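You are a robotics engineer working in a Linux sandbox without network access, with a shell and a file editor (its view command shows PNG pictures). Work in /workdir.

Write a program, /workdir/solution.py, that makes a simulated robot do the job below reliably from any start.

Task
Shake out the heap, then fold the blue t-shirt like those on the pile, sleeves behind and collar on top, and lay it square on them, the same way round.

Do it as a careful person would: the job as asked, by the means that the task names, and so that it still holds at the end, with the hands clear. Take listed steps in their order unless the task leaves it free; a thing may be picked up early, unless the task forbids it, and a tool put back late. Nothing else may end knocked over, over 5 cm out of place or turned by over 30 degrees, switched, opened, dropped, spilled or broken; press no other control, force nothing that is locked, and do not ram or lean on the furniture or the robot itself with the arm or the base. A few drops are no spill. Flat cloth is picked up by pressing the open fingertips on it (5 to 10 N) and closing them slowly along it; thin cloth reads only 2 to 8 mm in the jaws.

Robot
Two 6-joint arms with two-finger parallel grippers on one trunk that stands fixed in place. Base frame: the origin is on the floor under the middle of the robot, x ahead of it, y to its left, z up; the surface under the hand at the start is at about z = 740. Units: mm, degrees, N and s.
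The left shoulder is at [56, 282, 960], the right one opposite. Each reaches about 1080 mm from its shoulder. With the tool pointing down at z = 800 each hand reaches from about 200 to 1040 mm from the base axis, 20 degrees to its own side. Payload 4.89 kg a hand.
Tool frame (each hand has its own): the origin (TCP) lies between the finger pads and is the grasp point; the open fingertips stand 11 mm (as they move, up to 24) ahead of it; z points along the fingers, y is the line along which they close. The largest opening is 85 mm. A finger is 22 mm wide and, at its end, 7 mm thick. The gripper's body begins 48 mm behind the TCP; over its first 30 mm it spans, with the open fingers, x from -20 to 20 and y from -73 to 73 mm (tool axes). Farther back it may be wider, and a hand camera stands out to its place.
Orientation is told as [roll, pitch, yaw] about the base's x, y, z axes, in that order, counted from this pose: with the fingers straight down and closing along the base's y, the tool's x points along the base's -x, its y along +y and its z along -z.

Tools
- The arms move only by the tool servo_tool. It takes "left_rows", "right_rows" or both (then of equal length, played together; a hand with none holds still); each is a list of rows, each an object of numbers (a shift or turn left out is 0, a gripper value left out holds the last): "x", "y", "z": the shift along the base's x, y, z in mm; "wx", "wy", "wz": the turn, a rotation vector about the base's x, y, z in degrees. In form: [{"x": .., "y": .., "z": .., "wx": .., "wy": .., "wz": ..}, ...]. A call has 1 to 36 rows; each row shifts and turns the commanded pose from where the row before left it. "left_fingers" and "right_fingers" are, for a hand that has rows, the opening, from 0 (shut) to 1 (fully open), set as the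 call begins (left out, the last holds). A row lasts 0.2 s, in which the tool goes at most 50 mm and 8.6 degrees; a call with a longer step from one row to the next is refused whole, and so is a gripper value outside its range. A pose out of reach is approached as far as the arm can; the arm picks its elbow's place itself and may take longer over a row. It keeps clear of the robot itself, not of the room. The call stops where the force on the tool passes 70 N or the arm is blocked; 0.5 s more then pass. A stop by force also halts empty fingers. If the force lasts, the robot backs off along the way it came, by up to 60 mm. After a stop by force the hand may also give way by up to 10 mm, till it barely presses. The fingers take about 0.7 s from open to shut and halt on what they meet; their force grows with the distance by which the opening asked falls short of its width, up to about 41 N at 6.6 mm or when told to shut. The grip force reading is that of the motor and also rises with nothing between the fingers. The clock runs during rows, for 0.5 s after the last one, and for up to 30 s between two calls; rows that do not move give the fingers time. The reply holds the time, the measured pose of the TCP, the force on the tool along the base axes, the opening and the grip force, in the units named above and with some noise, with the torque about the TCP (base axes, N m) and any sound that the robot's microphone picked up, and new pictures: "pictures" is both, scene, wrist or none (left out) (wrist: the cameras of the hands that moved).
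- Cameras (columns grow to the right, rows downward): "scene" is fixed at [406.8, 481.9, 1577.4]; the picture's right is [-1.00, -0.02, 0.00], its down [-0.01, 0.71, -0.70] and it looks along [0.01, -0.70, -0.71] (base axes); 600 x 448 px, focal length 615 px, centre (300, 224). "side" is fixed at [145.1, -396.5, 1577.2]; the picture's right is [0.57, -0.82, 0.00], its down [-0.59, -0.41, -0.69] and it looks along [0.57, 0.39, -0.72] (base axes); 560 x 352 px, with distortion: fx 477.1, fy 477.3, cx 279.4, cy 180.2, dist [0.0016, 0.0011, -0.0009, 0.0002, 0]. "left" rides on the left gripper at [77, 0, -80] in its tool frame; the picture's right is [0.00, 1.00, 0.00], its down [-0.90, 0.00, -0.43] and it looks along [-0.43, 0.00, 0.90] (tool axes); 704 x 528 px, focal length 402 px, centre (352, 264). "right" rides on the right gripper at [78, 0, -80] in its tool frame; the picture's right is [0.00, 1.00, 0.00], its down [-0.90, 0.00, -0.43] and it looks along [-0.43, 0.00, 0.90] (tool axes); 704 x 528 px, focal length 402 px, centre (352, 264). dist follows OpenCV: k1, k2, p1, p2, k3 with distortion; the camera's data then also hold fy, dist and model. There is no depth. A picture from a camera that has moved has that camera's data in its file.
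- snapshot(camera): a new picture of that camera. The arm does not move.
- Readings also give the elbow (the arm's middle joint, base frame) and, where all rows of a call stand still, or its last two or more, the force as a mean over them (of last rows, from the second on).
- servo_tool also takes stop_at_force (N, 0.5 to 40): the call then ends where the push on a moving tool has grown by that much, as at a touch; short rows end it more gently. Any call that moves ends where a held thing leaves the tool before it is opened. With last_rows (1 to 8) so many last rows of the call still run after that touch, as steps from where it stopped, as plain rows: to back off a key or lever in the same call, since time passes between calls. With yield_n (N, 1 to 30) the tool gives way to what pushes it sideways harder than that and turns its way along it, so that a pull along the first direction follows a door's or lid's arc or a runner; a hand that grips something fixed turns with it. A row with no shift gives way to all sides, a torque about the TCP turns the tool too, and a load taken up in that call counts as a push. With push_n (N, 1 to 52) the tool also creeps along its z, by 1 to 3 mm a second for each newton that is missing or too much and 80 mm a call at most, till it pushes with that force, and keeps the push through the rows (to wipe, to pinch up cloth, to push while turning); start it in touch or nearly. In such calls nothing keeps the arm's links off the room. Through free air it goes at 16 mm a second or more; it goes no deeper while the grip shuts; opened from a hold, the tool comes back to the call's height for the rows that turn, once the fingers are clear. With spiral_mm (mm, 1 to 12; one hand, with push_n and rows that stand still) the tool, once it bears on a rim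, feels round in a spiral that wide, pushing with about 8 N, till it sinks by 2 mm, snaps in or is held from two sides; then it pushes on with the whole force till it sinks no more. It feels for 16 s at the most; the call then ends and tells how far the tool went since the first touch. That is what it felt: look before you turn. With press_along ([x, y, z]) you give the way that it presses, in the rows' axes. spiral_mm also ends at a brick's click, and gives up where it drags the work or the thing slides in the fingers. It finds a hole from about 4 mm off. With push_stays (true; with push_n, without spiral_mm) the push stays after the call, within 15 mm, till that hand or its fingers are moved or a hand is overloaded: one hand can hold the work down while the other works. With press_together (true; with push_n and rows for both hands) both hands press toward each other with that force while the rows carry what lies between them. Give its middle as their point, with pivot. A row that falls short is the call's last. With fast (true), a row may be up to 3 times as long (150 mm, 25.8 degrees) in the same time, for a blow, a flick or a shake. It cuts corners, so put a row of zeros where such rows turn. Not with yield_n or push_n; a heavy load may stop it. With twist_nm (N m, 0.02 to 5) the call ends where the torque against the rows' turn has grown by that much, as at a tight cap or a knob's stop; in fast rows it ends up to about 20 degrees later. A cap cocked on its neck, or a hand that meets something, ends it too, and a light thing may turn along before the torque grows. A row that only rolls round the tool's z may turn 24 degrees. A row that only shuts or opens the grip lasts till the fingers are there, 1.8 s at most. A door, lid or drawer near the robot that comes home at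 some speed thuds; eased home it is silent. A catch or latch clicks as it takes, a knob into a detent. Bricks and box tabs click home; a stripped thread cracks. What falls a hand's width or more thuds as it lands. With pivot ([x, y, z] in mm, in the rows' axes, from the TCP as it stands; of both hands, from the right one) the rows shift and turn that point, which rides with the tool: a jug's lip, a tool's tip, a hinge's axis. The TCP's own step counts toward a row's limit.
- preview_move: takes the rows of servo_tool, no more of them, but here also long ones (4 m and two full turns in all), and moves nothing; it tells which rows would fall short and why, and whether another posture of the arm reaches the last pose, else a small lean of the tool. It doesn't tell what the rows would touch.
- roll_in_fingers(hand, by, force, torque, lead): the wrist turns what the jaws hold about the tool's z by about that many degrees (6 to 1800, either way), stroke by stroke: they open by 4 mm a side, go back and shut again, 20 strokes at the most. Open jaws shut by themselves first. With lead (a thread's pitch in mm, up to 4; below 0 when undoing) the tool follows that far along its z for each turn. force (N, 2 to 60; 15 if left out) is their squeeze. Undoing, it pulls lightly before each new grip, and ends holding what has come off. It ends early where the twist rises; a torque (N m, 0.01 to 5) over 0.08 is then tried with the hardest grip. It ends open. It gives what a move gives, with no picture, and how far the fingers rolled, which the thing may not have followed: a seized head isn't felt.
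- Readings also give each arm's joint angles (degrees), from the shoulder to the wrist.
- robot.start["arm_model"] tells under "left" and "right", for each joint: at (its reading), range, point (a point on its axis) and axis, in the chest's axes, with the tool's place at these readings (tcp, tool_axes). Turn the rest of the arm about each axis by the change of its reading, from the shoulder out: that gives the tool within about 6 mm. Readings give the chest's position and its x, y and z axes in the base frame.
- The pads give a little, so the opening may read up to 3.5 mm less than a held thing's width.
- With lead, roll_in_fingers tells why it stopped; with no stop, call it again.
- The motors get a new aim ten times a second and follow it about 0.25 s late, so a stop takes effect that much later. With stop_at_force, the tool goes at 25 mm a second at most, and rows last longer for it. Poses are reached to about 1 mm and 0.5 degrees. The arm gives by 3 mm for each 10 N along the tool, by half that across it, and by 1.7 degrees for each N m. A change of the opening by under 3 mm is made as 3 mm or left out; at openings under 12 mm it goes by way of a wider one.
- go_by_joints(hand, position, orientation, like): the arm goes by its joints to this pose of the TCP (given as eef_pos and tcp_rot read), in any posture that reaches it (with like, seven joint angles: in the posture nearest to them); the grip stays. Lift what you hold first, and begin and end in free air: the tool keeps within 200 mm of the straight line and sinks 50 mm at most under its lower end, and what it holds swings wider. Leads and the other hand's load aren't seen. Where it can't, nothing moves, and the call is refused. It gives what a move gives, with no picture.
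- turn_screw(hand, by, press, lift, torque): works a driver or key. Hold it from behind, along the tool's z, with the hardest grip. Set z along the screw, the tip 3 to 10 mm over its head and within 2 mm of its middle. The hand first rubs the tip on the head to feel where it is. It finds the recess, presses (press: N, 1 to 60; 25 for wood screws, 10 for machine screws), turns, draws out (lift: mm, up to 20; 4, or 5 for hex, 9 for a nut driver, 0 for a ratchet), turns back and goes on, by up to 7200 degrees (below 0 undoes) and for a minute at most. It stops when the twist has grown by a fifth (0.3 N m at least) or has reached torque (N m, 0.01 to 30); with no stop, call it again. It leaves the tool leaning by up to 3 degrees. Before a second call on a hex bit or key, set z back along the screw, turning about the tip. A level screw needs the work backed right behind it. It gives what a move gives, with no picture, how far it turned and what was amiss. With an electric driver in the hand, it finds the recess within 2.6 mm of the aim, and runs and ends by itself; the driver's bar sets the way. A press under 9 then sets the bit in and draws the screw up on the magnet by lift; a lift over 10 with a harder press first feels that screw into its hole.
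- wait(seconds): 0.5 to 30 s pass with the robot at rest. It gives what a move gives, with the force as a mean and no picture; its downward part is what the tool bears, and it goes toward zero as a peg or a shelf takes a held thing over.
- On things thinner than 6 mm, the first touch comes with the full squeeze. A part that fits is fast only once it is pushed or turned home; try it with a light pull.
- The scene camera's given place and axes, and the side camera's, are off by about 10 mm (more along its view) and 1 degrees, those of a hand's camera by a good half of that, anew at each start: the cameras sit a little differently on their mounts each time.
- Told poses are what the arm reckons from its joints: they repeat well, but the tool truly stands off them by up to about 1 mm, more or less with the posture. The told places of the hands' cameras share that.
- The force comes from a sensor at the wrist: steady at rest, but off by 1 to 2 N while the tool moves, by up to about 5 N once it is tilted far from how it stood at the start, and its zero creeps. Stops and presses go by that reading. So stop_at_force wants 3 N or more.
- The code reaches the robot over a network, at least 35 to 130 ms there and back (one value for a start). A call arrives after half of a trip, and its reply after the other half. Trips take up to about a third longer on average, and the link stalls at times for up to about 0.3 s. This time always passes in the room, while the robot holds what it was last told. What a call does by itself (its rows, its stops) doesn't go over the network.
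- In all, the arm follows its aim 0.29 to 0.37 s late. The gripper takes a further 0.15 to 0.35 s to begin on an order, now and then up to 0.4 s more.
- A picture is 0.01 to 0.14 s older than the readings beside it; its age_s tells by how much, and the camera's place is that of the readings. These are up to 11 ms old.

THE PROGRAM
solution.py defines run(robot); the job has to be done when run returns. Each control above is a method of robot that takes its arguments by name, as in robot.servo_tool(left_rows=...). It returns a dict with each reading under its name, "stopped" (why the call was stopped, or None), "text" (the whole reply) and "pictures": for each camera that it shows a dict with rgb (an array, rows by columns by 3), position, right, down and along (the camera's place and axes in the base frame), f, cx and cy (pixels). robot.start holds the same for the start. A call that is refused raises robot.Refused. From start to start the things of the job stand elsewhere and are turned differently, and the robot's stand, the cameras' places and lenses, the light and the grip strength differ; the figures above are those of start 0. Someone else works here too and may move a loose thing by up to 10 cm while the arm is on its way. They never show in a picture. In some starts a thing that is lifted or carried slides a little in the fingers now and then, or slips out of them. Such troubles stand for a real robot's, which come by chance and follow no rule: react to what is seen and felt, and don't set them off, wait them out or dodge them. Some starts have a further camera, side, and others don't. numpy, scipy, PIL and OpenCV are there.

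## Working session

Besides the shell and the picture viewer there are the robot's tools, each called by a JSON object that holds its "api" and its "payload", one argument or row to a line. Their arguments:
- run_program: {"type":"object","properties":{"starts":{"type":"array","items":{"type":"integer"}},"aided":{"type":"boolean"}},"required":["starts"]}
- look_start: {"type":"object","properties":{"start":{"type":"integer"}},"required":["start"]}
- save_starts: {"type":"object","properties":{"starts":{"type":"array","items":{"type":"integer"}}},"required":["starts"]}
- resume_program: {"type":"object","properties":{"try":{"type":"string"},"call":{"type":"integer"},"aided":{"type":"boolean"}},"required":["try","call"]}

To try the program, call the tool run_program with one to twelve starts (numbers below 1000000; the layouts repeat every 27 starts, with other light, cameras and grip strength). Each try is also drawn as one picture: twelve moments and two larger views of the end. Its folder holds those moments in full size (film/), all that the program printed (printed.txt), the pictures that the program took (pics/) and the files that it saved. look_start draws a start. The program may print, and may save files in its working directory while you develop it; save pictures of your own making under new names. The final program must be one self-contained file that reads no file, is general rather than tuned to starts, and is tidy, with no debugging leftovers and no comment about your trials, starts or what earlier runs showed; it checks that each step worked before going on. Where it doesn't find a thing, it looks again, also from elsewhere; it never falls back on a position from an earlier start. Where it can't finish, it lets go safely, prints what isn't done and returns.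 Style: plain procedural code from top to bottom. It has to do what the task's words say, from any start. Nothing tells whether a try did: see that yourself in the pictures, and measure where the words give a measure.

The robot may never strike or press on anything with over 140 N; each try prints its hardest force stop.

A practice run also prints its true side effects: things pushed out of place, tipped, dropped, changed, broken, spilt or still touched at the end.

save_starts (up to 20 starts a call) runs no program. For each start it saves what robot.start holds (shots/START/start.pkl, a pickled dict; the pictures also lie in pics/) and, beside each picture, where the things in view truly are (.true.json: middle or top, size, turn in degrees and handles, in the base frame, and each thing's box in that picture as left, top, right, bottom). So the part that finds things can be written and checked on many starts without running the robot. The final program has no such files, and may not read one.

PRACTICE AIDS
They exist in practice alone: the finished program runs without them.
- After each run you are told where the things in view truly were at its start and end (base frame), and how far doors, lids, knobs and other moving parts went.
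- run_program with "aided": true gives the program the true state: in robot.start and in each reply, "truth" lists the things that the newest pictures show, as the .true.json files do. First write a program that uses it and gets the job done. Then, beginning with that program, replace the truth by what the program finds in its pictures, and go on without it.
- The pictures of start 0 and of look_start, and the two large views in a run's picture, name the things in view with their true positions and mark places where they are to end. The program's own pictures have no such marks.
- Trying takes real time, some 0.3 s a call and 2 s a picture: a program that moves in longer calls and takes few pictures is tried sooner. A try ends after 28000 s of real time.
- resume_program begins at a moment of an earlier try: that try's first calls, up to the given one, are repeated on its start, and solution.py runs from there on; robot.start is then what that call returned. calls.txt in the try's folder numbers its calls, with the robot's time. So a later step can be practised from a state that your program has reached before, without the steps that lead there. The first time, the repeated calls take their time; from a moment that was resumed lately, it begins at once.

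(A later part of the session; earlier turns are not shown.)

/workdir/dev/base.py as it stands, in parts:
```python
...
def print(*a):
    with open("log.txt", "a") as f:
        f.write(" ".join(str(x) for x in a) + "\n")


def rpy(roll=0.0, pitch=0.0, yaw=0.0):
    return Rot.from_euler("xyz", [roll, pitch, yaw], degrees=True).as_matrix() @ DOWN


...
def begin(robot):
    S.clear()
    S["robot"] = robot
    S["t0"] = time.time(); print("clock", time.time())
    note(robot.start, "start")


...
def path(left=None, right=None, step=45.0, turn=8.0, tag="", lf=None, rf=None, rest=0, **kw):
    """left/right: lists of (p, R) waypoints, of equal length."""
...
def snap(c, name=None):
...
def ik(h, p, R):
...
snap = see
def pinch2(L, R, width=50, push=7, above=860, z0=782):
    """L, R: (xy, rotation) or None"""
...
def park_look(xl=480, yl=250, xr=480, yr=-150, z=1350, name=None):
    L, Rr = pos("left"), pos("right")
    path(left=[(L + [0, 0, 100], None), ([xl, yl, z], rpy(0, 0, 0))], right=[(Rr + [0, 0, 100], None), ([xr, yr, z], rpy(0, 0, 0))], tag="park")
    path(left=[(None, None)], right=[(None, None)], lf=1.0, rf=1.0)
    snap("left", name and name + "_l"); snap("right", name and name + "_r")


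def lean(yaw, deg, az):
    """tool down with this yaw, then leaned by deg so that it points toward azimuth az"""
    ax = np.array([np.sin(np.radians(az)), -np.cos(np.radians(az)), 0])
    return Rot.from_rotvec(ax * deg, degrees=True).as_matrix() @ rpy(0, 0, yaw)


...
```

View /workdir/dev/m.png

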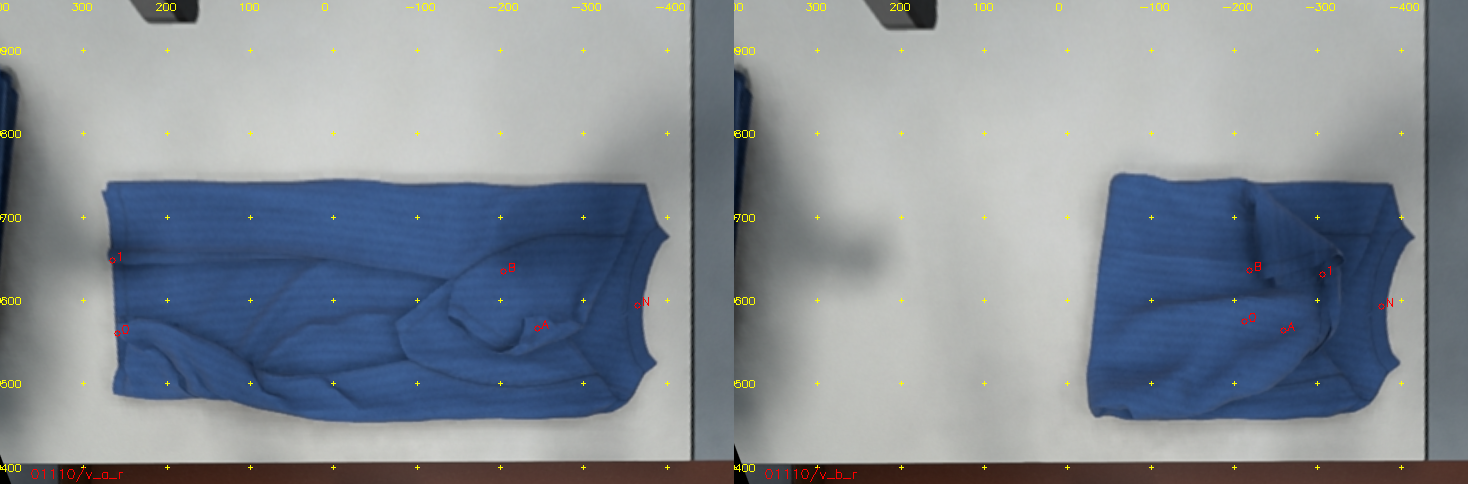

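```bash
cd /workdir && ls && ls dev runs && cat dev/base.py
```

```text
dev
pics
runs
shots
solution.py
start0
dev:
base.py
e1.py
e2.py
e3.py
e4.py
e5.py
e6.py
e7.py
lay.py
lg.py
m.png
mont.py
om.py
ortho.py
ov_left0.png
ov_left1.png
ov_right0.png
ov_right1.png
ov_scene0.png
ov_scene1.png
ov_side0.png
ov_side1.png
overview.py

runs:
002_start1
004_start0
005_start1
005_start10
005_start11
005_start12
005_start2
005_start3
005_start4
005_start5
005_start6
005_start7
005_start8
005_start9
006_start13
006_start14
006_start15
006_start16
006_start17
006_start18
006_start19
006_start20
006_start21
006_start23
006_start25
006_start26
007_start10
008_start10
009_start10
010_start10
011_start10
import time, pickle
import numpy as np
import cv2
from scipy.spatial.transform import Rotation as Rot

HANDS = ("left", "right")
DOWN = np.diag([-1.0, 1.0, -1.0])
S = {}


def print(*a):
    with open("log.txt", "a") as f:
        f.write(" ".join(str(x) for x in a) + "\n")


def rpy(roll=0.0, pitch=0.0, yaw=0.0):
    return Rot.from_euler("xyz", [roll, pitch, yaw], degrees=True).as_matrix() @ DOWN


def pos(h):
    return np.array(S["r"][h + "_eef_pos"], float)


def rot(h):
    return rpy(*S["r"][h + "_tcp_rot"])


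def note(r, tag=""):
    S["r"] = r
    S["n"] = S.get("n", 0) + 1
    print(S["n"], tag, "t=%.1f real=%.0f" % (r["time_s"], time.time() - S["t0"]), "stop:", r.get("stopped"))
    for h in HANDS:
        print("    ", h, r[h + "_eef_pos"], r[h + "_tcp_rot"], "F", r[h + "_contact_force"], "w", r[h + "_gripper_width"], r[h + "_finger_force"], r[h + "_joint angles"])
    for t in r.get("truth") or []:
        if t["name"] == "blue t-shirt":
            print("     truth", t)
    return r


def begin(robot):
    S.clear()
    S["robot"] = robot
    S["t0"] = time.time(); print("clock", time.time())
    note(robot.start, "start")


def rows_between(p0, R0, p1, R1, n):
    w = Rot.from_matrix(R1 @ R0.T).as_rotvec(degrees=True) / n
    d = (np.asarray(p1, float) - p0) / n
    return [dict(x=float(d[0]), y=float(d[1]), z=float(d[2]), wx=float(w[0]), wy=float(w[1]), wz=float(w[2]))] * n


def path(left=None, right=None, step=45.0, turn=8.0, tag="", lf=None, rf=None, rest=0, **kw):
    """left/right: lists of (p, R) waypoints, of equal length."""
    goals = {h: g for h, g in (("left", left), ("right", right)) if g is not None}
    cur = {h: (pos(h), rot(h)) for h in goals}
    rows = {h: [] for h in goals}
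    for i in range(len(next(iter(goals.values())))):
        nxt = {h: (np.asarray(g[i][0], float) if g[i][0] is not None else cur[h][0], g[i][1] if g[i][1] is not None else cur[h][1]) for h, g in goals.items()}
        n = 1
        for h in goals:
            a = np.degrees(Rot.from_matrix(nxt[h][1] @ cur[h][1].T).magnitude())
            n = max(n, int(np.ceil(np.linalg.norm(nxt[h][0] - cur[h][0]) / step)), int(np.ceil(a / turn)))
        for h in goals:
            rows[h] += rows_between(*cur[h], *nxt[h], n)
        cur = nxt
    for h in goals:
        rows[h] += [dict(x=0.0)] * rest
    total = len(next(iter(rows.values())))
    pics = kw.pop("pictures", None)
    for a in range(0, total, 36):
        args = {h + "_rows": rows[h][a:a + 36] for h in goals}
        if lf is not None: args["left_fingers"] = lf
        if rf is not None: args["right_fingers"] = rf
        if pics and a + 36 >= total: args["pictures"] = pics
        r = note(S["robot"].servo_tool(**args, **kw), tag)
        if r["stopped"]:
            print(r["text"])
            break
    return r


def go(h, p=None, R=None, f=None, **kw):
    return path(**{h: [(p, R)], h[0] + "f": f}, **kw)


def snap(c, name=None):
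    r = S["robot"].snapshot(camera=c)
    p = r["pictures"][c]
    S["k"] = S.get("k", 0) + 1
    pickle.dump(dict(p, truth=r.get("truth"), reading={k: v for k, v in S["r"].items() if k != "pictures"}), open("v_%s.pkl" % (name or "%02d_%s" % (S["k"], c)), "wb"))
    print("snap", c, name, "real=%.0f" % (time.time() - S["t0"]), [t for t in r.get("truth") or [] if t["name"] == "blue t-shirt"])
    return p


MIRROR = np.diag([1.0, -1.0, 1.0])


def ik(h, p, R):
    p = np.array(p, float)
    if h == "right":
        p, R = MIRROR @ p, MIRROR @ R @ MIRROR
    zt = R[:, 2]
    W = p - 242 * zt - [60, 420, 960]
    rr = W[0] ** 2 + W[1] ** 2 - 134 ** 2
    if rr < 1:
        return None
    r = np.sqrt(rr)
    phi = np.arctan2(W[1], W[0]) + np.arctan2(134, r)
    u = np.array([np.cos(phi), np.sin(phi), 0]); v = np.array([-u[1], u[0], 0])
    a = np.cross(zt, v); a /= np.linalg.norm(a)
    r1, z1 = r - 100 * (a @ u), W[2] - 100 * a[2]
    D = np.hypot(r1, z1)
    c = np.clip((D * D - 425 ** 2 - 392 ** 2) / (2 * 425 * 392), -1, 1)
    q4 = np.arccos(c)
    q2 = np.arctan2(r1, z1) - np.arctan2(392 * np.sin(q4), 425 + 392 * np.cos(q4))
    q5 = q2 + q4 + np.pi / 2 - np.arctan2(a @ u, a[2])
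    q6 = np.arccos(np.clip(-zt @ v, -1, 1))
    q7 = np.arctan2(np.cross(a, -R[:, 0]) @ -zt, a @ -R[:, 0])
    return np.degrees([-phi, q2, 0, q4, q5, q6, q7]).round(1), round(D)


def truth():
    for t in S["r"].get("truth") or S.get("truth") or []:
        if t["name"] == "blue t-shirt":
            return t


def fingers(h, f, rest=0, **kw):
    return note(S["robot"].servo_tool(**{h + "_rows": [dict(x=0.0)] * (1 + rest), h + "_fingers": f}, **kw), "fingers")


def pinch(h, xy, R, width=50, push=7, above=860, z0=790):
    go(h, [xy[0], xy[1], above], R, f=width / 85, tag="above")
    go(h, [xy[0], xy[1], z0], R, tag="down")
    go(h, [xy[0], xy[1], 745], R, stop_at_force=4, tag="touch")
    note(S["robot"].servo_tool(**{h + "_rows": [dict(x=0.0)] * 2}, push_n=push), "press")
    note(S["robot"].servo_tool(**{h + "_rows": [dict(x=0.0)] * 2, h + "_fingers": 0.0}, push_n=push), "shut")


def see(c, name=None):
    r = S["robot"].snapshot(camera=c)
    S["truth"] = r.get("truth")
    S["r"].pop("truth", None)
    p = r["pictures"][c]
    S["k"] = S.get("k", 0) + 1
    pickle.dump(dict(p, truth=r.get("truth"), reading={k: v for k, v in S["r"].items() if k != "pictures"}), open("v_%s.pkl" % (name or "%02d_%s" % (S["k"], c)), "wb"))
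    print("snap", c, name, "real=%.0f" % (time.time() - S["t0"]), [t for t in r.get("truth") or [] if t["name"] == "blue t-shirt"])
    return p


snap = see


def pinch2(L, R, width=50, push=7, above=860, z0=782):
    """L, R: (xy, rotation) or None"""
    g = {h: v for h, v in (("left", L), ("right", R)) if v is not None}
    f = {h[0] + "f": width / 85 for h in g}
    path(**{h: [([*v[0], above], v[1]), ([*v[0], z0], v[1])] for h, v in g.items()}, **f, tag="above")
    for h, v in g.items():
        go(h, [*v[0], 745], v[1], stop_at_force=4, tag="touch")
    note(S["robot"].servo_tool(**{h + "_rows": [dict(x=0.0)] * 2 for h in g}, **{h + "_fingers": 0.0 for h in g}, push_n=push), "shut")


def shake(amp=100.0, n=2, hands=HANDS, axis="z"):
    rows = []
    for i in range(n):
        rows += [{axis: amp}, dict(z=0.0), {axis: -amp}, dict(z=0.0)]
    note(S["robot"].servo_tool(**{h + "_rows": rows for h in hands}, fast=True), "shake")


def park_look(xl=480, yl=250, xr=480, yr=-150, z=1350, name=None):
    L, Rr = pos("left"), pos("right")
    path(left=[(L + [0, 0, 100], None), ([xl, yl, z], rpy(0, 0, 0))], right=[(Rr + [0, 0, 100], None), ([xr, yr, z], rpy(0, 0, 0))], tag="park")
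    path(left=[(None, None)], right=[(None, None)], lf=1.0, rf=1.0)
    snap("left", name and name + "_l"); snap("right", name and name + "_r")


def lean(yaw, deg, az):
    """tool down with this yaw, then leaned by deg so that it points toward azimuth az"""
    ax = np.array([np.sin(np.radians(az)), -np.cos(np.radians(az)), 0])
    return Rot.from_rotvec(ax * deg, degrees=True).as_matrix() @ rpy(0, 0, yaw)


def arc(a, b, h, R, n=6, z1=780, z0=768):
    a, b = np.array(a, float), np.array(b, float)
    out = []
    for i in range(1, n + 1):
        t = i / n
        s = 0.5 * t + 0.5 * (1 - np.cos(np.pi * t)) / 2
        p = a + (b - a) * s
        out.append(([p[0], p[1], z0 + (z1 - z0) * t + h * np.sin(np.pi * t)], R))
    return out
```

```bash
cd /workdir && cat dev/e5.py dev/e6.py dev/e7.py; cat dev/lg.py dev/om.py dev/ortho.py dev/mont.py
```

```text
def run(robot):
    begin(robot)
    snap("left")
    c = np.array(truth()["own_corners"][0]) + [0, 0, 22]
    R = rpy(0, -80, -40)
    a = R[:, 2]
    go("left", c - 200 * a, R)
    snap("left")
    c = np.array(truth()["own_corners"][0]) + [0, 0, 22]
    go("left", c + 8 * a, R, step=35)
    fingers("left", 0.0)
    snap("left")
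    path(left=[([660, 100, 1150], rpy(0, -50, -30)), ([760, 230, 1330], rpy(0, -20, -20))], right=[([660, -250, 1600], rpy(0, -60, 20)), ([760, -450, 1330], rpy(0, -20, 20))], tag="lift")
    path(left=[([760, 290, 1330], None)], right=[([760, -510, 1330], None)], tag="stretch", stop_at_force=3)
    snap("scene"); snap("side")
    L, Rr = pos("left"), pos("right")
    path(left=[([880, L[1] - 10, 1250], rpy(0, -30, -20)), ([880, L[1] - 10, 1130], None), ([480, L[1] - 10, 790], rpy(0, 0, 0))],
         right=[([880, -410, 1250], rpy(0, -30, 20)), ([880, -410, 1130], None), ([480, -410, 790], rpy(0, 0, 0))], tag="lay") if False else None
    sh = -400 - Rr[1]
    yl, yr = L[1] + sh - 8, -400
    path(left=[([880, yl, 1300], rpy(0, -30, -20)), ([880, yl, 1150], None), ([480, yl, 790], rpy(0, 0, 0))],
         right=[([880, yr, 1300], rpy(0, -30, 20)), ([880, yr, 1150], None), ([480, yr, 790], rpy(0, 0, 0))], tag="lay")
    path(left=[(None, None)], right=[(None, None)], lf=0.6, rf=0.6, rest=1)
    path(left=[([480, yl, 900], None), ([480, 250, 1350], rpy(0, 5, 0))], right=[([480, yr, 900], None), ([480, -150, 1350], rpy(0, 5, 0))], lf=1.0, rf=1.0)
    snap("left"); snap("right")
def run(robot):
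    begin(robot)
    pinch2(([473, 358], rpy(0, 0, -40)), ([858, -82], rpy(0, 0, -36)))
    snap("left"); snap("right")
    path(left=[([520, 330, 1000], rpy(0, 0, -55)), ([700, 230, 1470], rpy(0, -20, 0) @ DOWN @ rpy(0, 0, -90))],
         right=[([830, -150, 1000], rpy(0, 0, -55)), ([700, -310, 1390], rpy(0, -20, 0) @ DOWN @ rpy(0, 0, -90))], tag="lift")
    path(left=[([700, 290, 1470], None)], right=[([700, -370, 1390], None)], tag="stretch", stop_at_force=3)
    L, Rr = pos("left"), pos("right")
    path(left=[(L - [0, 5, 0], None)], right=[(Rr + [0, 5, 0], None)])
    shake(-100.0, 2)
    snap("scene"); snap("side")
    yl, yr = pos("left")[1], pos("right")[1]
    T = rpy(0, -55, 0) @ DOWN @ rpy(0, 0, -90); V = rpy(0, 0, -90)
    u1 = 470
    path(left=[([980, yl, 1360], T), ([980, yl, 1320], T), ([u1 + 20, yl, 880], V), ([u1 - 80, yl, 785], V)],
         right=[([980, yr, 1280], T), ([980, yr, 1240], T), ([u1 + 20, yr, 800], V), ([u1, yr, 775], V)], tag="lay", step=35)
    snap("scene"); snap("side")
    path(left=[([u1 - 45, yl, 830], V), ([u1, yl, 840], V), ([u1 + 45, yl, 820], V), ([u1 + 70, yl, 785], V)], step=25, tag="fold")
    path(left=[(None, None)], right=[(None, None)], lf=0.4, rf=0.4, rest=1)
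    park_look()
def run(robot):
    begin(robot)
    V = rpy(0, 0, -90)
    pinch2(([812, 245], V), ([935, -240], V))
    path(left=arc([812, 245], [665, 245], 55, V), right=arc([935, -240], [540, -240], 130, V), step=30, tag="fold2")
    path(left=[(None, None)], right=[(None, None)], lf=0.4, rf=0.4, rest=1)
    park_look(name="a")
    V = rpy(0, 0, 0)
    go("right", [450, -450, 1100], V)
    pinch2(([605, 247], V), None)
    path(left=arc([605, 247], [600, -300], 120, V, n=8, z1=790), step=30, tag="fold3")
    snap("scene"); snap("side")
    fingers("left", 0.4)
    park_look(name="b")
    go("right", [450, -450, 1100], V)
    pinch2(([598, -45], V), None, width=60)
    snap("left")
    path(left=[([598, -150, 1000], V), ([620, -150, 1200], V), ([800, 200, 1220], rpy(0, 0, -60)), ([900, 495, 1200], lean(-95, 20, 0))], tag="carry", step=35)
    snap("scene"); snap("side")
    path(left=[([900, 495, 1160], lean(-95, 20, 0)), ([590, 520, 850], rpy(0, 0, -95)), ([560, 523, 815], rpy(0, 0, -95))], tag="lay", step=25)
    fingers("left", 0.5)
    park_look(yl=430, name="c")
import sys,re
# compact log view
h=None
for l in open(sys.argv[1]+'/log.txt'):
    l=l.rstrip()
    if l.startswith('     truth') or l.startswith('snap'):
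        m=re.search(r"'own_corners': (.*?\]\]).*'lies_open': ([\d.]+), 'neck': (.*?\])",l)
        if l.startswith('snap'): print('   ',l[:28], (m.group(1)+' open '+m.group(2)+' neck '+m.group(3)).replace('.0,',',').replace('.0]',']') if m else '')
    elif re.match(r'     (left|right) ',l):
        side=l.split()[0]
        if len(sys.argv)>2 and side[0] in sys.argv[2]: print('  ',l.strip().rsplit('[',1)[0])
    elif re.match(r'\d+ ',l): print(l[:110].replace('stop: None',''))
    elif not re.match(r'(left|right|time|chest|stopped|clock)',l): print(l[:200])
import sys; sys.path.insert(0,'/workdir/dev')
from ortho import *
from mont import mont
# om.py x0 x1 y0 y1 mm cols files...
x0,x1,y0,y1,mm,cols=[float(a) for a in sys.argv[1:7]]
ims=[]
for f in sys.argv[7:]:
    z=743
    if ':' in f: f,z=f.split(':'); z=float(z)
    p=pickle.load(open(f,'rb'))
    im=grid(ortho(p,z,x0,x1,y0,y1,mm)[:,:,::-1],x1,y1,mm)
    for t in p.get('truth') or []:
        if t['name']=='blue t-shirt':
            for i,c in enumerate(t['own_corners']+[t['neck']]):
                q=(int((y1-c[1])/mm),int((x1-c[0])/mm)); cv2.circle(im,q,3,(0,0,255),1); cv2.putText(im,'01ABN'[i],(q[0]+4,q[1]),0,0.4,(0,0,255),1)
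    cv2.putText(im,f.split('/')[-2][:3]+f.split('start')[-1][:-4],(30,im.shape[0]-6),0,0.45,(0,0,255),1)
    ims.append(im)
mont(ims,'/workdir/dev/m.png',int(cols),ims[0].shape[1],ims[0].shape[0])
import numpy as np, cv2, pickle, sys
def project(p, P):
    d=np.asarray(P,float)-p['position']
    z=d@p['along']
    return np.stack([p['cx']+p['f']*(d@p['right'])/z, p['cy']+p.get('fy',p['f'])*(d@p['down'])/z],-1), z
def ortho(p, z=740, x0=100,x1=1300,y0=-800,y1=1400,mm=2.0):
    # picture: up = +x, left = +y
    xs=np.arange(x1,x0,-mm); ys=np.arange(y1,y0,-mm)
    X,Y=np.meshgrid(xs,ys,indexing='ij')
    uv,d=project(p,np.stack([X,Y,np.full_like(X,z)],-1))
    uv[d<=0]=-100
    uv=(uv-0.5).astype(np.float32)
    im=cv2.remap(p['rgb'],uv[...,0],uv[...,1],cv2.INTER_LINEAR)
    return im
def grid(im,x1,y1,mm,step=100):
    im=im.copy(); H,W=im.shape[:2]
    for x in range(int(np.ceil((x1-H*mm)/step))*step,int(x1)+1,step):
        r=int(round((x1-x)/mm)); cv2.putText(im,str(x),(0,r+4),0,0.35,(0,255,255),1)
        for y in range(int(np.ceil((y1-W*mm)/step))*step,int(y1)+1,step):
            c=int(round((y1-y)/mm)); cv2.drawMarker(im,(c,r),(0,255,255),cv2.MARKER_CROSS,4,1)
    for y in range(int(np.ceil((y1-W*mm)/step))*step,int(y1)+1,step):
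        c=int(round((y1-y)/mm)); cv2.putText(im,str(y),(c-12,10),0,0.35,(0,255,255),1)
    return im
import sys, cv2, numpy as np, pickle
def load(f):
    if f.endswith('.pkl'): return pickle.load(open(f,'rb'))['rgb'][:,:,::-1]
    return cv2.imread(f)
def mont(files,out,cols=3,w=640,h=480):
    ims=[]
    for f in files:
        im=load(f) if isinstance(f,str) else f
        s=min(w/im.shape[1],h/im.shape[0]); im=cv2.resize(im,None,fx=s,fy=s,interpolation=cv2.INTER_AREA if s<1 else cv2.INTER_CUBIC)
        c=np.zeros((h,w,3),np.uint8); c[:im.shape[0],:im.shape[1]]=im[:h,:w]
        if isinstance(f,str): cv2.putText(c,f.split('/')[-1][:-4],(4,16),0,0.5,(0,255,255),1)
        ims.append(c)
    cols=min(cols,len(ims))
    while len(ims)%cols: ims.append(np.zeros_like(ims[0]))
    cv2.imwrite(out,np.vstack([np.hstack(ims[i:i+cols]) for i in range(0,len(ims),cols)]))
if __name__=='__main__':
    cols=int(sys.argv[1]); w=int(sys.argv[2])
    mont(sys.argv[3:],'/workdir/dev/m.png',cols,w,w*3//4)
```

View /workdir/runs/011_start10/film.png

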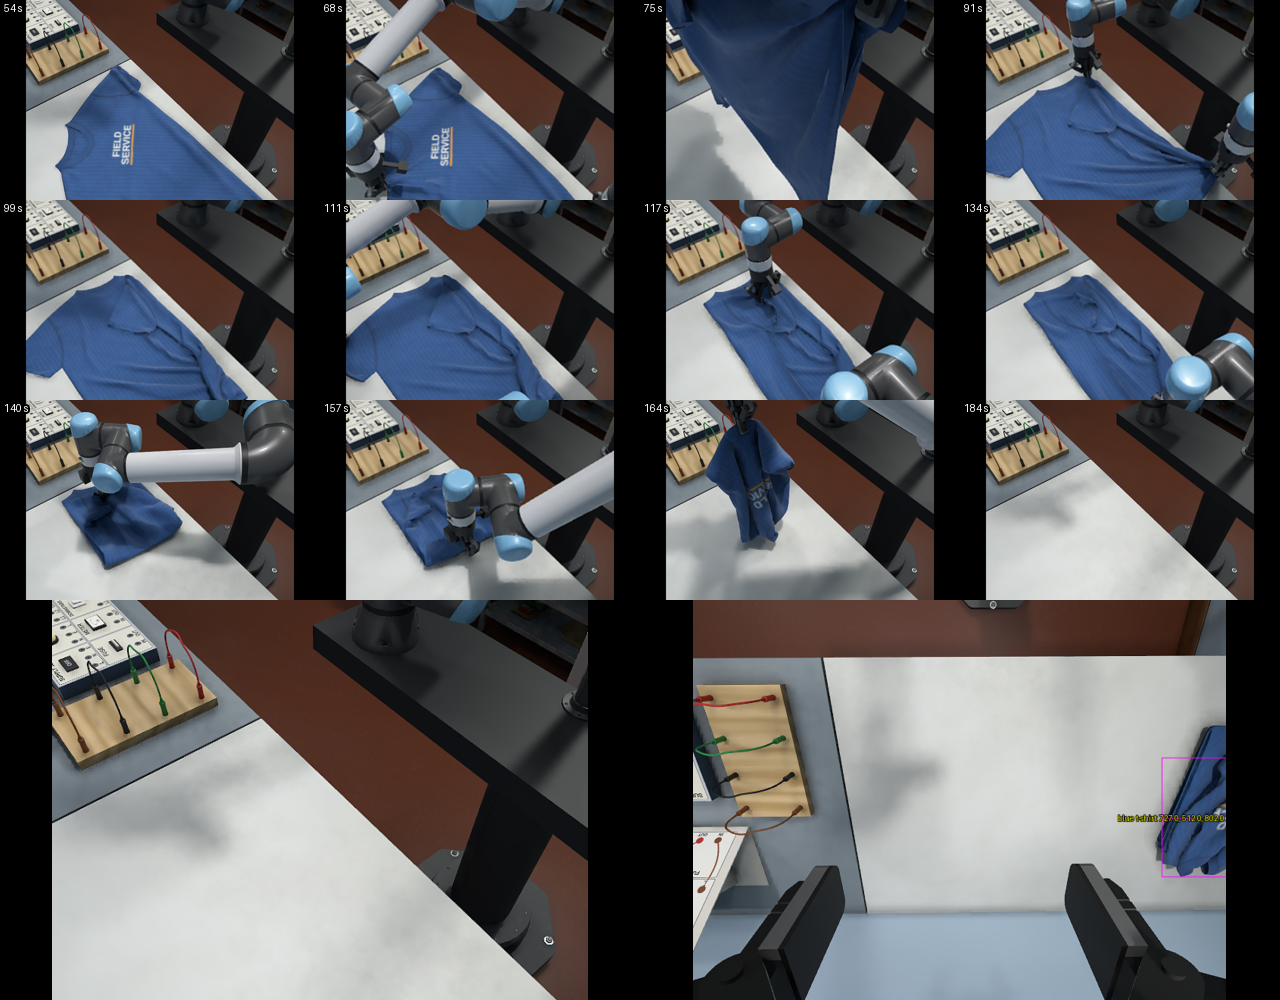

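```bash
cd /workdir && cat runs/011_start10/calls.txt | tail -45; python3 dev/om.py 380 1120 -450 800 1.5 1 runs/011_start10/v_a_l.pkl runs/011_start10/v_a_r.pkl
```

```text
42 91.2 s snapshot
43 91.3 s snapshot
44 93.9 s servo_tool
45 95.4 s servo_tool
46 99.4 s servo_tool
47 101.3 s servo_tool
48 101.4 s snapshot
49 101.5 s snapshot
50 105.7 s servo_tool
51 107.5 s servo_tool
52 109.3 s servo_tool
53 111.3 s servo_tool
54 115.6 s servo_tool
55 117.4 s servo_tool
56 121.1 s servo_tool
57 122.8 s servo_tool
58 122.9 s snapshot
59 123.0 s snapshot
60 125.6 s servo_tool
61 129.1 s servo_tool
62 131.0 s servo_tool
63 134.3 s servo_tool
64 139.8 s servo_tool
65 139.9 s snapshot
66 140.0 s snapshot
67 141.6 s servo_tool
68 146.6 s servo_tool
69 148.5 s servo_tool
70 148.6 s snapshot
71 148.7 s snapshot
72 151.3 s servo_tool
73 155.1 s servo_tool
74 157.0 s servo_tool
75 160.3 s servo_tool
76 160.4 s snapshot
77 164.0 s servo_tool
78 164.1 s snapshot
79 164.2 s snapshot
80 172.2 s servo_tool
81 175.5 s servo_tool
82 177.5 s servo_tool
83 181.3 s servo_tool
84 183.4 s servo_tool
85 183.5 s snapshot
86 183.7 s snapshot
```

View /workdir/dev/m.png

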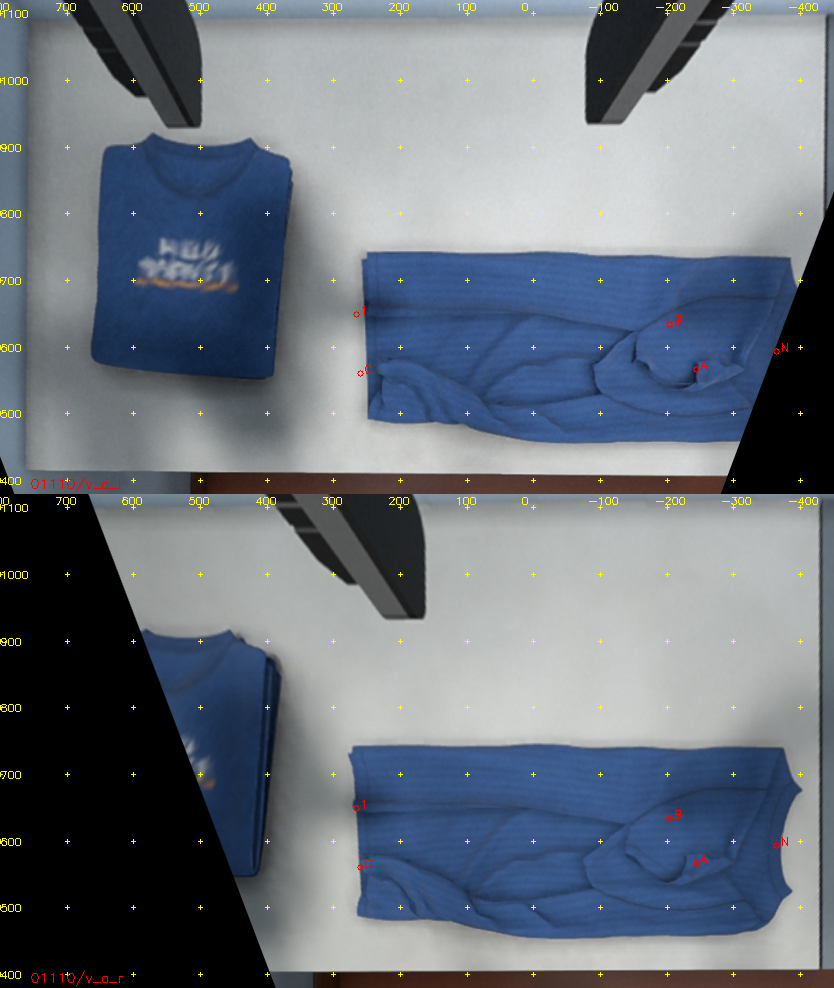

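```bash
cd /workdir && cat > dev/e8.py <<'EOF'
def run(robot):
    begin(robot)
    V0 = rpy(0, 0, 0)
    path(left=[([480, 100, 1100], V0)], right=[([718, -350, 1000], V0)], tag="pre")
    pinch2(([484, -322], V0), ([718, -348], V0))
    snap("side")
    def T(d, az=0): return lean(-90, d, az)
    path(left=[([484, -300, 850], V0), ([500, -120, 1020], rpy(0, 0, -30)), ([600, 80, 1220], lean(-65, 15, 0)), ([700, 200, 1420], T(45))],
         right=[([718, -326, 850], V0), ([700, -240, 1020], rpy(0, 0, -30)), ([700, -132, 1220], lean(-65, 15, 0)), ([700, -34, 1420], T(45))], tag="lift", step=35)
    snap("scene"); snap("side")
    yl, yr = 274, 40
    path(left=[([900, yl, 1390], T(70, -10)), ([900, yl, 1350], T(70, -10)), ([560, yl, 1060], T(10)), ([560, yl, 1060], T(10))],
         right=[([900, yr, 1390], T(70, 20)), ([900, yr, 1350], T(70, 20)), ([560, yr, 1060], T(10)), ([560, yr, 1060], T(10))], tag="lay1", step=30)
    snap("scene"); snap("side")
    path(left=[([700, yl, 960], T(10)), ([820, yl, 830], T(10)), ([860, yl, 785], T(10))],
         right=[([700, yr, 960], T(15, 20)), ([820, yr, 830], T(15, 20)), ([860, yr, 785], T(15, 20))], tag="lay2", step=25)
    path(left=[(None, None)], right=[(None, None)], lf=0.4, rf=0.4, rest=1)
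    park_look(xl=520, yl=300, xr=520, yr=-50, z=1300, name="a")
EOF
cat dev/base.py dev/e8.py > solution.py
python3 - <<'EOF'
import sys; sys.path.insert(0,'dev')
from base import *
import builtins
def T(d, az=0): return lean(-90, d, az)
for h,p,R in [("left",[700,200,1420],T(45)),("right",[700,-34,1420],T(45)),("left",[900,274,1390],T(70,-10)),("right",[900,40,1390],T(70,20)),("right",[860,40,785],T(15,20)),("left",[484,-322,765],rpy()),("right",[700,-132,1220],lean(-65,15,0))]:
    builtins.print(h,p,ik(h,p,R))
EOF
```

```text
left [700, 200, 1420] (array([ 10.1,   8.5,   0. ,  60.4, 113.5,  97.2, -82.8]), 706)
right [700, -34, 1420] (array([ 26.7,  23. ,   0. ,  40.7, 105.5, 108.5, 109.6]), 766)
left [900, 274, 1390] (array([ -2.6,  25.9,   0. ,  58.8, 154.2,  78.2, -84.4]), 712)
right [900, 40, 1390] (array([ 20.9,  49.1,   0. ,  19.9, 139. ,  90.8, 110.3]), 805)
right [860, 40, 785] (array([ 21.7,  65.9,   0. ,  45. , 126. ,  90.4, 111.6]), 755)
left [484, -322, 765] (array([ 51.2,  63.3,   0. ,  48.3, 111.6,  90. ,  51.2]), 746)
right [700, -132, 1220] (array([14.5, 20.5,  0. , 59.1, 94.2, 93.7, 79. ]), 711)
```

{"api": "resume_program", "payload": {
  "try": "011_start10",
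  "call": 59,
  "aided": true
}}

```text
start 10: the program ran to its end; ended at 164 s after 18 calls; force stops 0; side effects: none; picture: runs/012_start10/film.png
truly, at the start (base frame, mm): blue t-shirt middle [670.0, -36.0, 784.0], its own corners (two of the hem, then the upper outer ends) [[577.0, -50.0, 744.0], [680.0, -16.0, 742.0], [598.0, -169.0, 752.0], [598.0, 20.0, 741.0]], the middle of its top edge [783.0, -61.0, 744.0], 12% lying open
truly, at the end (base frame, mm): blue t-shirt middle [783.0, 165.0, 756.0], its own corners (two of the hem, then the upper outer ends) [[978.0, 323.0, 744.0], [997.0, 116.0, 758.0], [717.0, 34.0, 755.0], [698.0, 222.0, 767.0]], the middle of its top edge [836.0, 142.0, 773.0], 29% lying open
```

```bash
cd /workdir && python3 dev/lg.py runs/012_start10 lr | cut -c1-150 | tail -42; python3 dev/om.py 400 1120 -100 750 1.3 2 runs/012_start10/v_a_l.pkl:755 runs/012_start10/v_a_r.pkl:755; cp dev/m.png dev/m2.png; python3 dev/mont.py 3 440 runs/012_start10/v_0*.pkl
```

```text
   left [480.0, 249.7, 1348.8] [-0.1, -0.1, 0.1] F [-0.4, 0.0, 0.0] w 85.1 0.1 
   right [479.9, -150.4, 1349.4] [0.2, -0.3, -0.1] F [0.7, 0.5, -0.1] w 85.1 0.0 
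2 pre t=126.2 real=2 
   left [480.1, 100.3, 1100.8] [-0.1, -0.1, 0.1] F [-0.4, 0.9, 0.2] w 85.1 0.0 
   right [717.6, -349.6, 999.9] [0.0, 0.2, -0.1] F [0.7, 0.1, 0.7] w 85.1 0.0 
3 above t=129.5 real=5 
   left [483.6, -322.5, 781.6] [0.1, 0.1, 0.1] F [-0.1, 0.6, -0.3] w 50.4 0.0 
   right [718.0, -348.2, 782.6] [0.0, 0.3, -0.1] F [0.4, 0.1, 0.2] w 50.4 0.0 
4 touch t=131.2 real=14 stop: stopped in row 1 (left hand): the force on the tool changed by as much as was as
   left [484.4, -322.2, 765.5] [0.2, 0.0, 0.1] F [-0.1, 0.6, 1.9] w 50.4 0.3 
   right [718.1, -348.4, 782.6] [0.0, 0.2, -0.1] F [0.6, 0.2, 0.4] w 50.4 0.1 
5 touch t=133.0 real=26 stop: stopped in row 1 (right hand): the force on the tool changed by as much as was a
   left [484.3, -322.1, 765.9] [0.1, 0.0, 0.1] F [-0.6, 0.3, 1.1] w 50.4 0.2 
   right [718.2, -348.3, 765.5] [0.1, 0.2, -0.1] F [0.7, 0.2, 3.0] w 50.4 0.5 
6 shut t=138.9 real=84 
   left [485.3, -322.4, 768.2] [0.2, -0.2, 0.2] F [0.2, 2.8, 6.9] w 4.4 5.4 
   right [718.2, -348.2, 768.0] [0.3, 0.2, -0.1] F [0.2, 0.6, 7.1] w 6.0 17.3 
    snap side None real=86 [{'na [[564, 252, 763], [647, 261, 762], [571, -255, 767], [637, -219, 745]] open 0.5 neck [603, -376, 742]
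7 lift t=145.3 real=129 
   left [699.4, 199.9, 1415.7] [44.8, 0.0, -89.9] F [0.5, 1.1, 0.9] w 2.1 42.7 
   right [699.8, -34.3, 1416.3] [44.8, 0.1, -90.0] F [2.3, 0.6, -0.9] w 4.4 43.2 
    snap scene None real=130 [{' [[789, 279, 782], [766, 15, 781], [735, 1, 1226], [709, 144, 1224]] open 0.1 neck [675, 69, 1370]
    snap side None real=131 [{'n [[788, 272, 782], [771, 16, 781], [735, 0, 1225], [705, 144, 1224]] open 0.1 neck [675, 69, 1371]
8 lay1 t=151.5 real=169 
   left [559.4, 274.9, 1059.8] [10.1, 0.2, -90.1] F [0.5, 0.7, -0.4] w 2.1 42.8 
   right [559.2, 40.7, 1061.4] [10.0, -0.3, -90.1] F [1.1, 0.9, -0.7] w 3.9 43.2 
    snap scene None real=170 [{' [[974, 323, 747], [988, 118, 754], [615, 72, 866], [598, 227, 864]] open 0.38 neck [521, 147, 1007]
    snap side None real=171 [{'n [[974, 322, 747], [988, 118, 754], [615, 72, 866], [599, 228, 864]] open 0.38 neck [521, 147, 1007]
9 lay2 t=156.0 real=201 
   left [859.8, 273.9, 785.3] [10.2, 0.0, -90.1] F [-0.2, 0.4, 1.2] w 2.1 42.8 
   right [860.2, 40.0, 785.7] [13.8, 5.4, -89.1] F [0.0, 0.3, 1.1] w 3.9 42.4 
10  t=157.8 real=214 
   left [859.6, 274.0, 785.7] [10.2, -0.1, -90.1] F [0.3, 0.5, 1.3] w 34.0 0.0 
   right [859.9, 40.0, 784.9] [14.2, 5.1, -89.1] F [1.7, 0.8, 1.0] w 34.0 0.0 
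11 park t=161.9 real=228 
   left [520.6, 299.7, 1300.1] [-0.1, 0.0, 0.2] F [0.3, 0.8, 0.2] w 34.0 0.1 
   right [520.2, -50.4, 1300.0] [-0.2, -0.1, -0.4] F [1.3, 0.2, 0.1] w 34.0 0.0 
12  t=163.9 real=230 
   left [520.6, 299.5, 1300.1] [-0.1, 0.1, 0.1] F [-0.4, 0.7, 0.2] w 85.1 0.1 
   right [520.6, -50.0, 1299.8] [-0.2, 0.0, -0.1] F [0.4, 0.8, -0.1] w 85.1 0.0 
    snap left a_l real=231 [{'na [[978, 323, 744], [997, 116, 758], [717, 34, 755], [698, 222, 767]] open 0.29 neck [836, 142, 773]
    snap right a_r real=231 [{'n [[978, 323, 744], [997, 116, 758], [717, 34, 755], [698, 222, 767]] open 0.29 neck [836, 142, 773]
```

View /workdir/dev/m2.png

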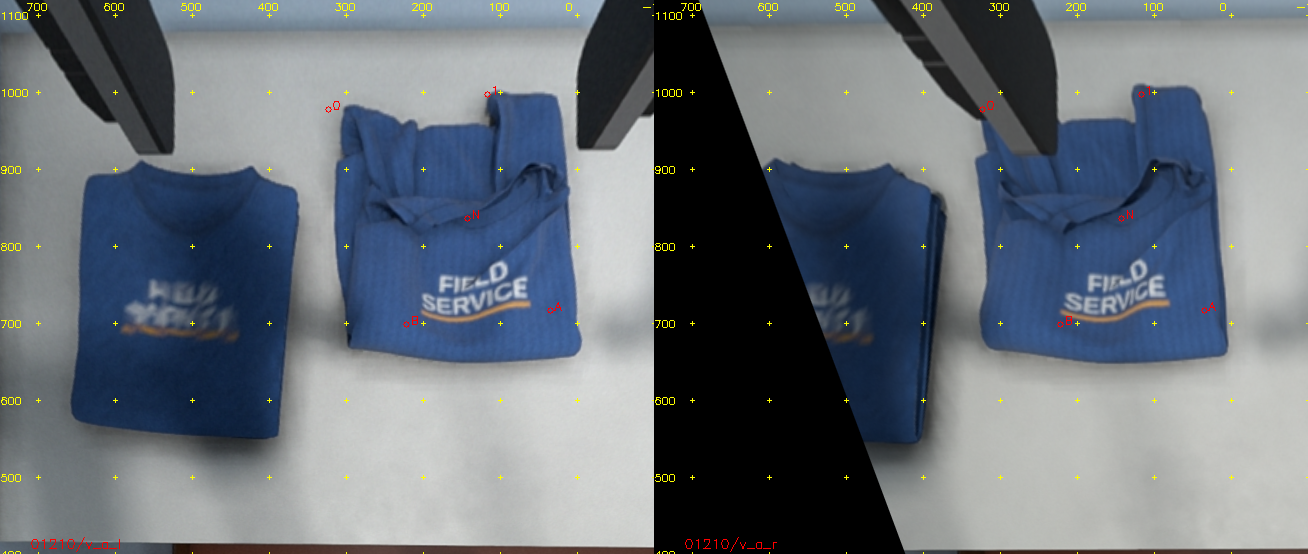

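View /workdir/dev/m.png

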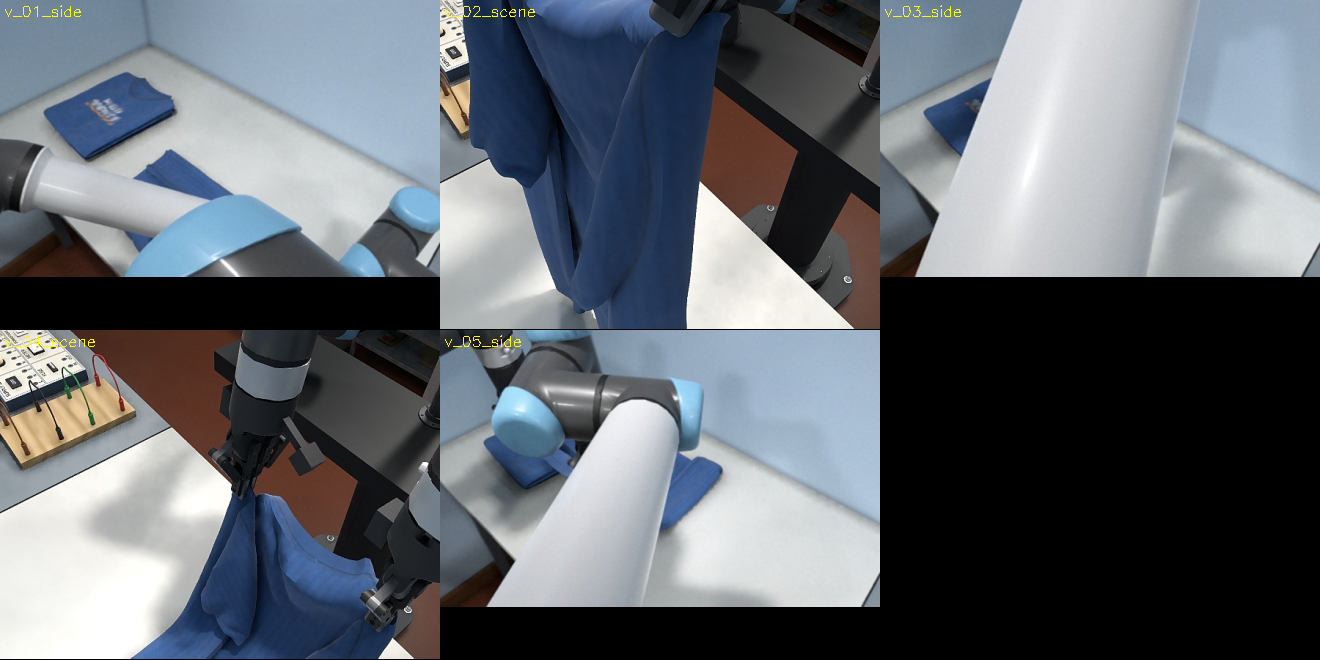

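```bash
cd /workdir && cat > dev/e9.py <<'EOF'
def run(robot):
    begin(robot)
    V0 = rpy(0, 0, 0)
    path(left=[([480, 100, 1100], V0)], right=[([725, -100, 1000], V0)], tag="pre")
    pinch2(([478, -48], V0), ([728, -62], V0), z0=800)
    snap("scene")
    def T(d, az=0): return lean(-90, d, az)
    path(left=[([478, -100, 870], V0), ([500, -80, 1020], rpy(0, 0, -15)), ([600, 40, 1180], lean(-55, 10, 0)), ([750, 200, 1180], T(20))],
         right=[([728, -114, 870], V0), ([740, -150, 1020], rpy(0, 0, -15)), ([740, -168, 1180], lean(-55, 10, 0)), ([750, -52, 1180], T(20))], tag="lift", step=35)
    snap("scene"); snap("side")
    yl, yr = 292, 40
    path(left=[([930, yl, 1170], T(45, -10)), ([930, yl, 1130], T(45, -10)), ([650, yl, 850], T(10)), ([570, yl, 790], T(0))],
         right=[([930, yr, 1170], T(45, 20)), ([930, yr, 1130], T(45, 20)), ([650, yr, 850], T(10)), ([570, yr, 790], T(0))], tag="lay1", step=30)
    snap("scene")
    path(left=[(None, None)], right=[(None, None)], lf=0.5, rf=0.5, rest=1)
    park_look(xl=520, yl=300, xr=520, yr=-50, z=1300, name="a")
EOF
cat dev/base.py dev/e9.py > solution.py; python3 dev/om.py 400 900 -480 100 1.0 1 runs/011_start10/v_b_r.pkl:755
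```

```text
(no output)
```

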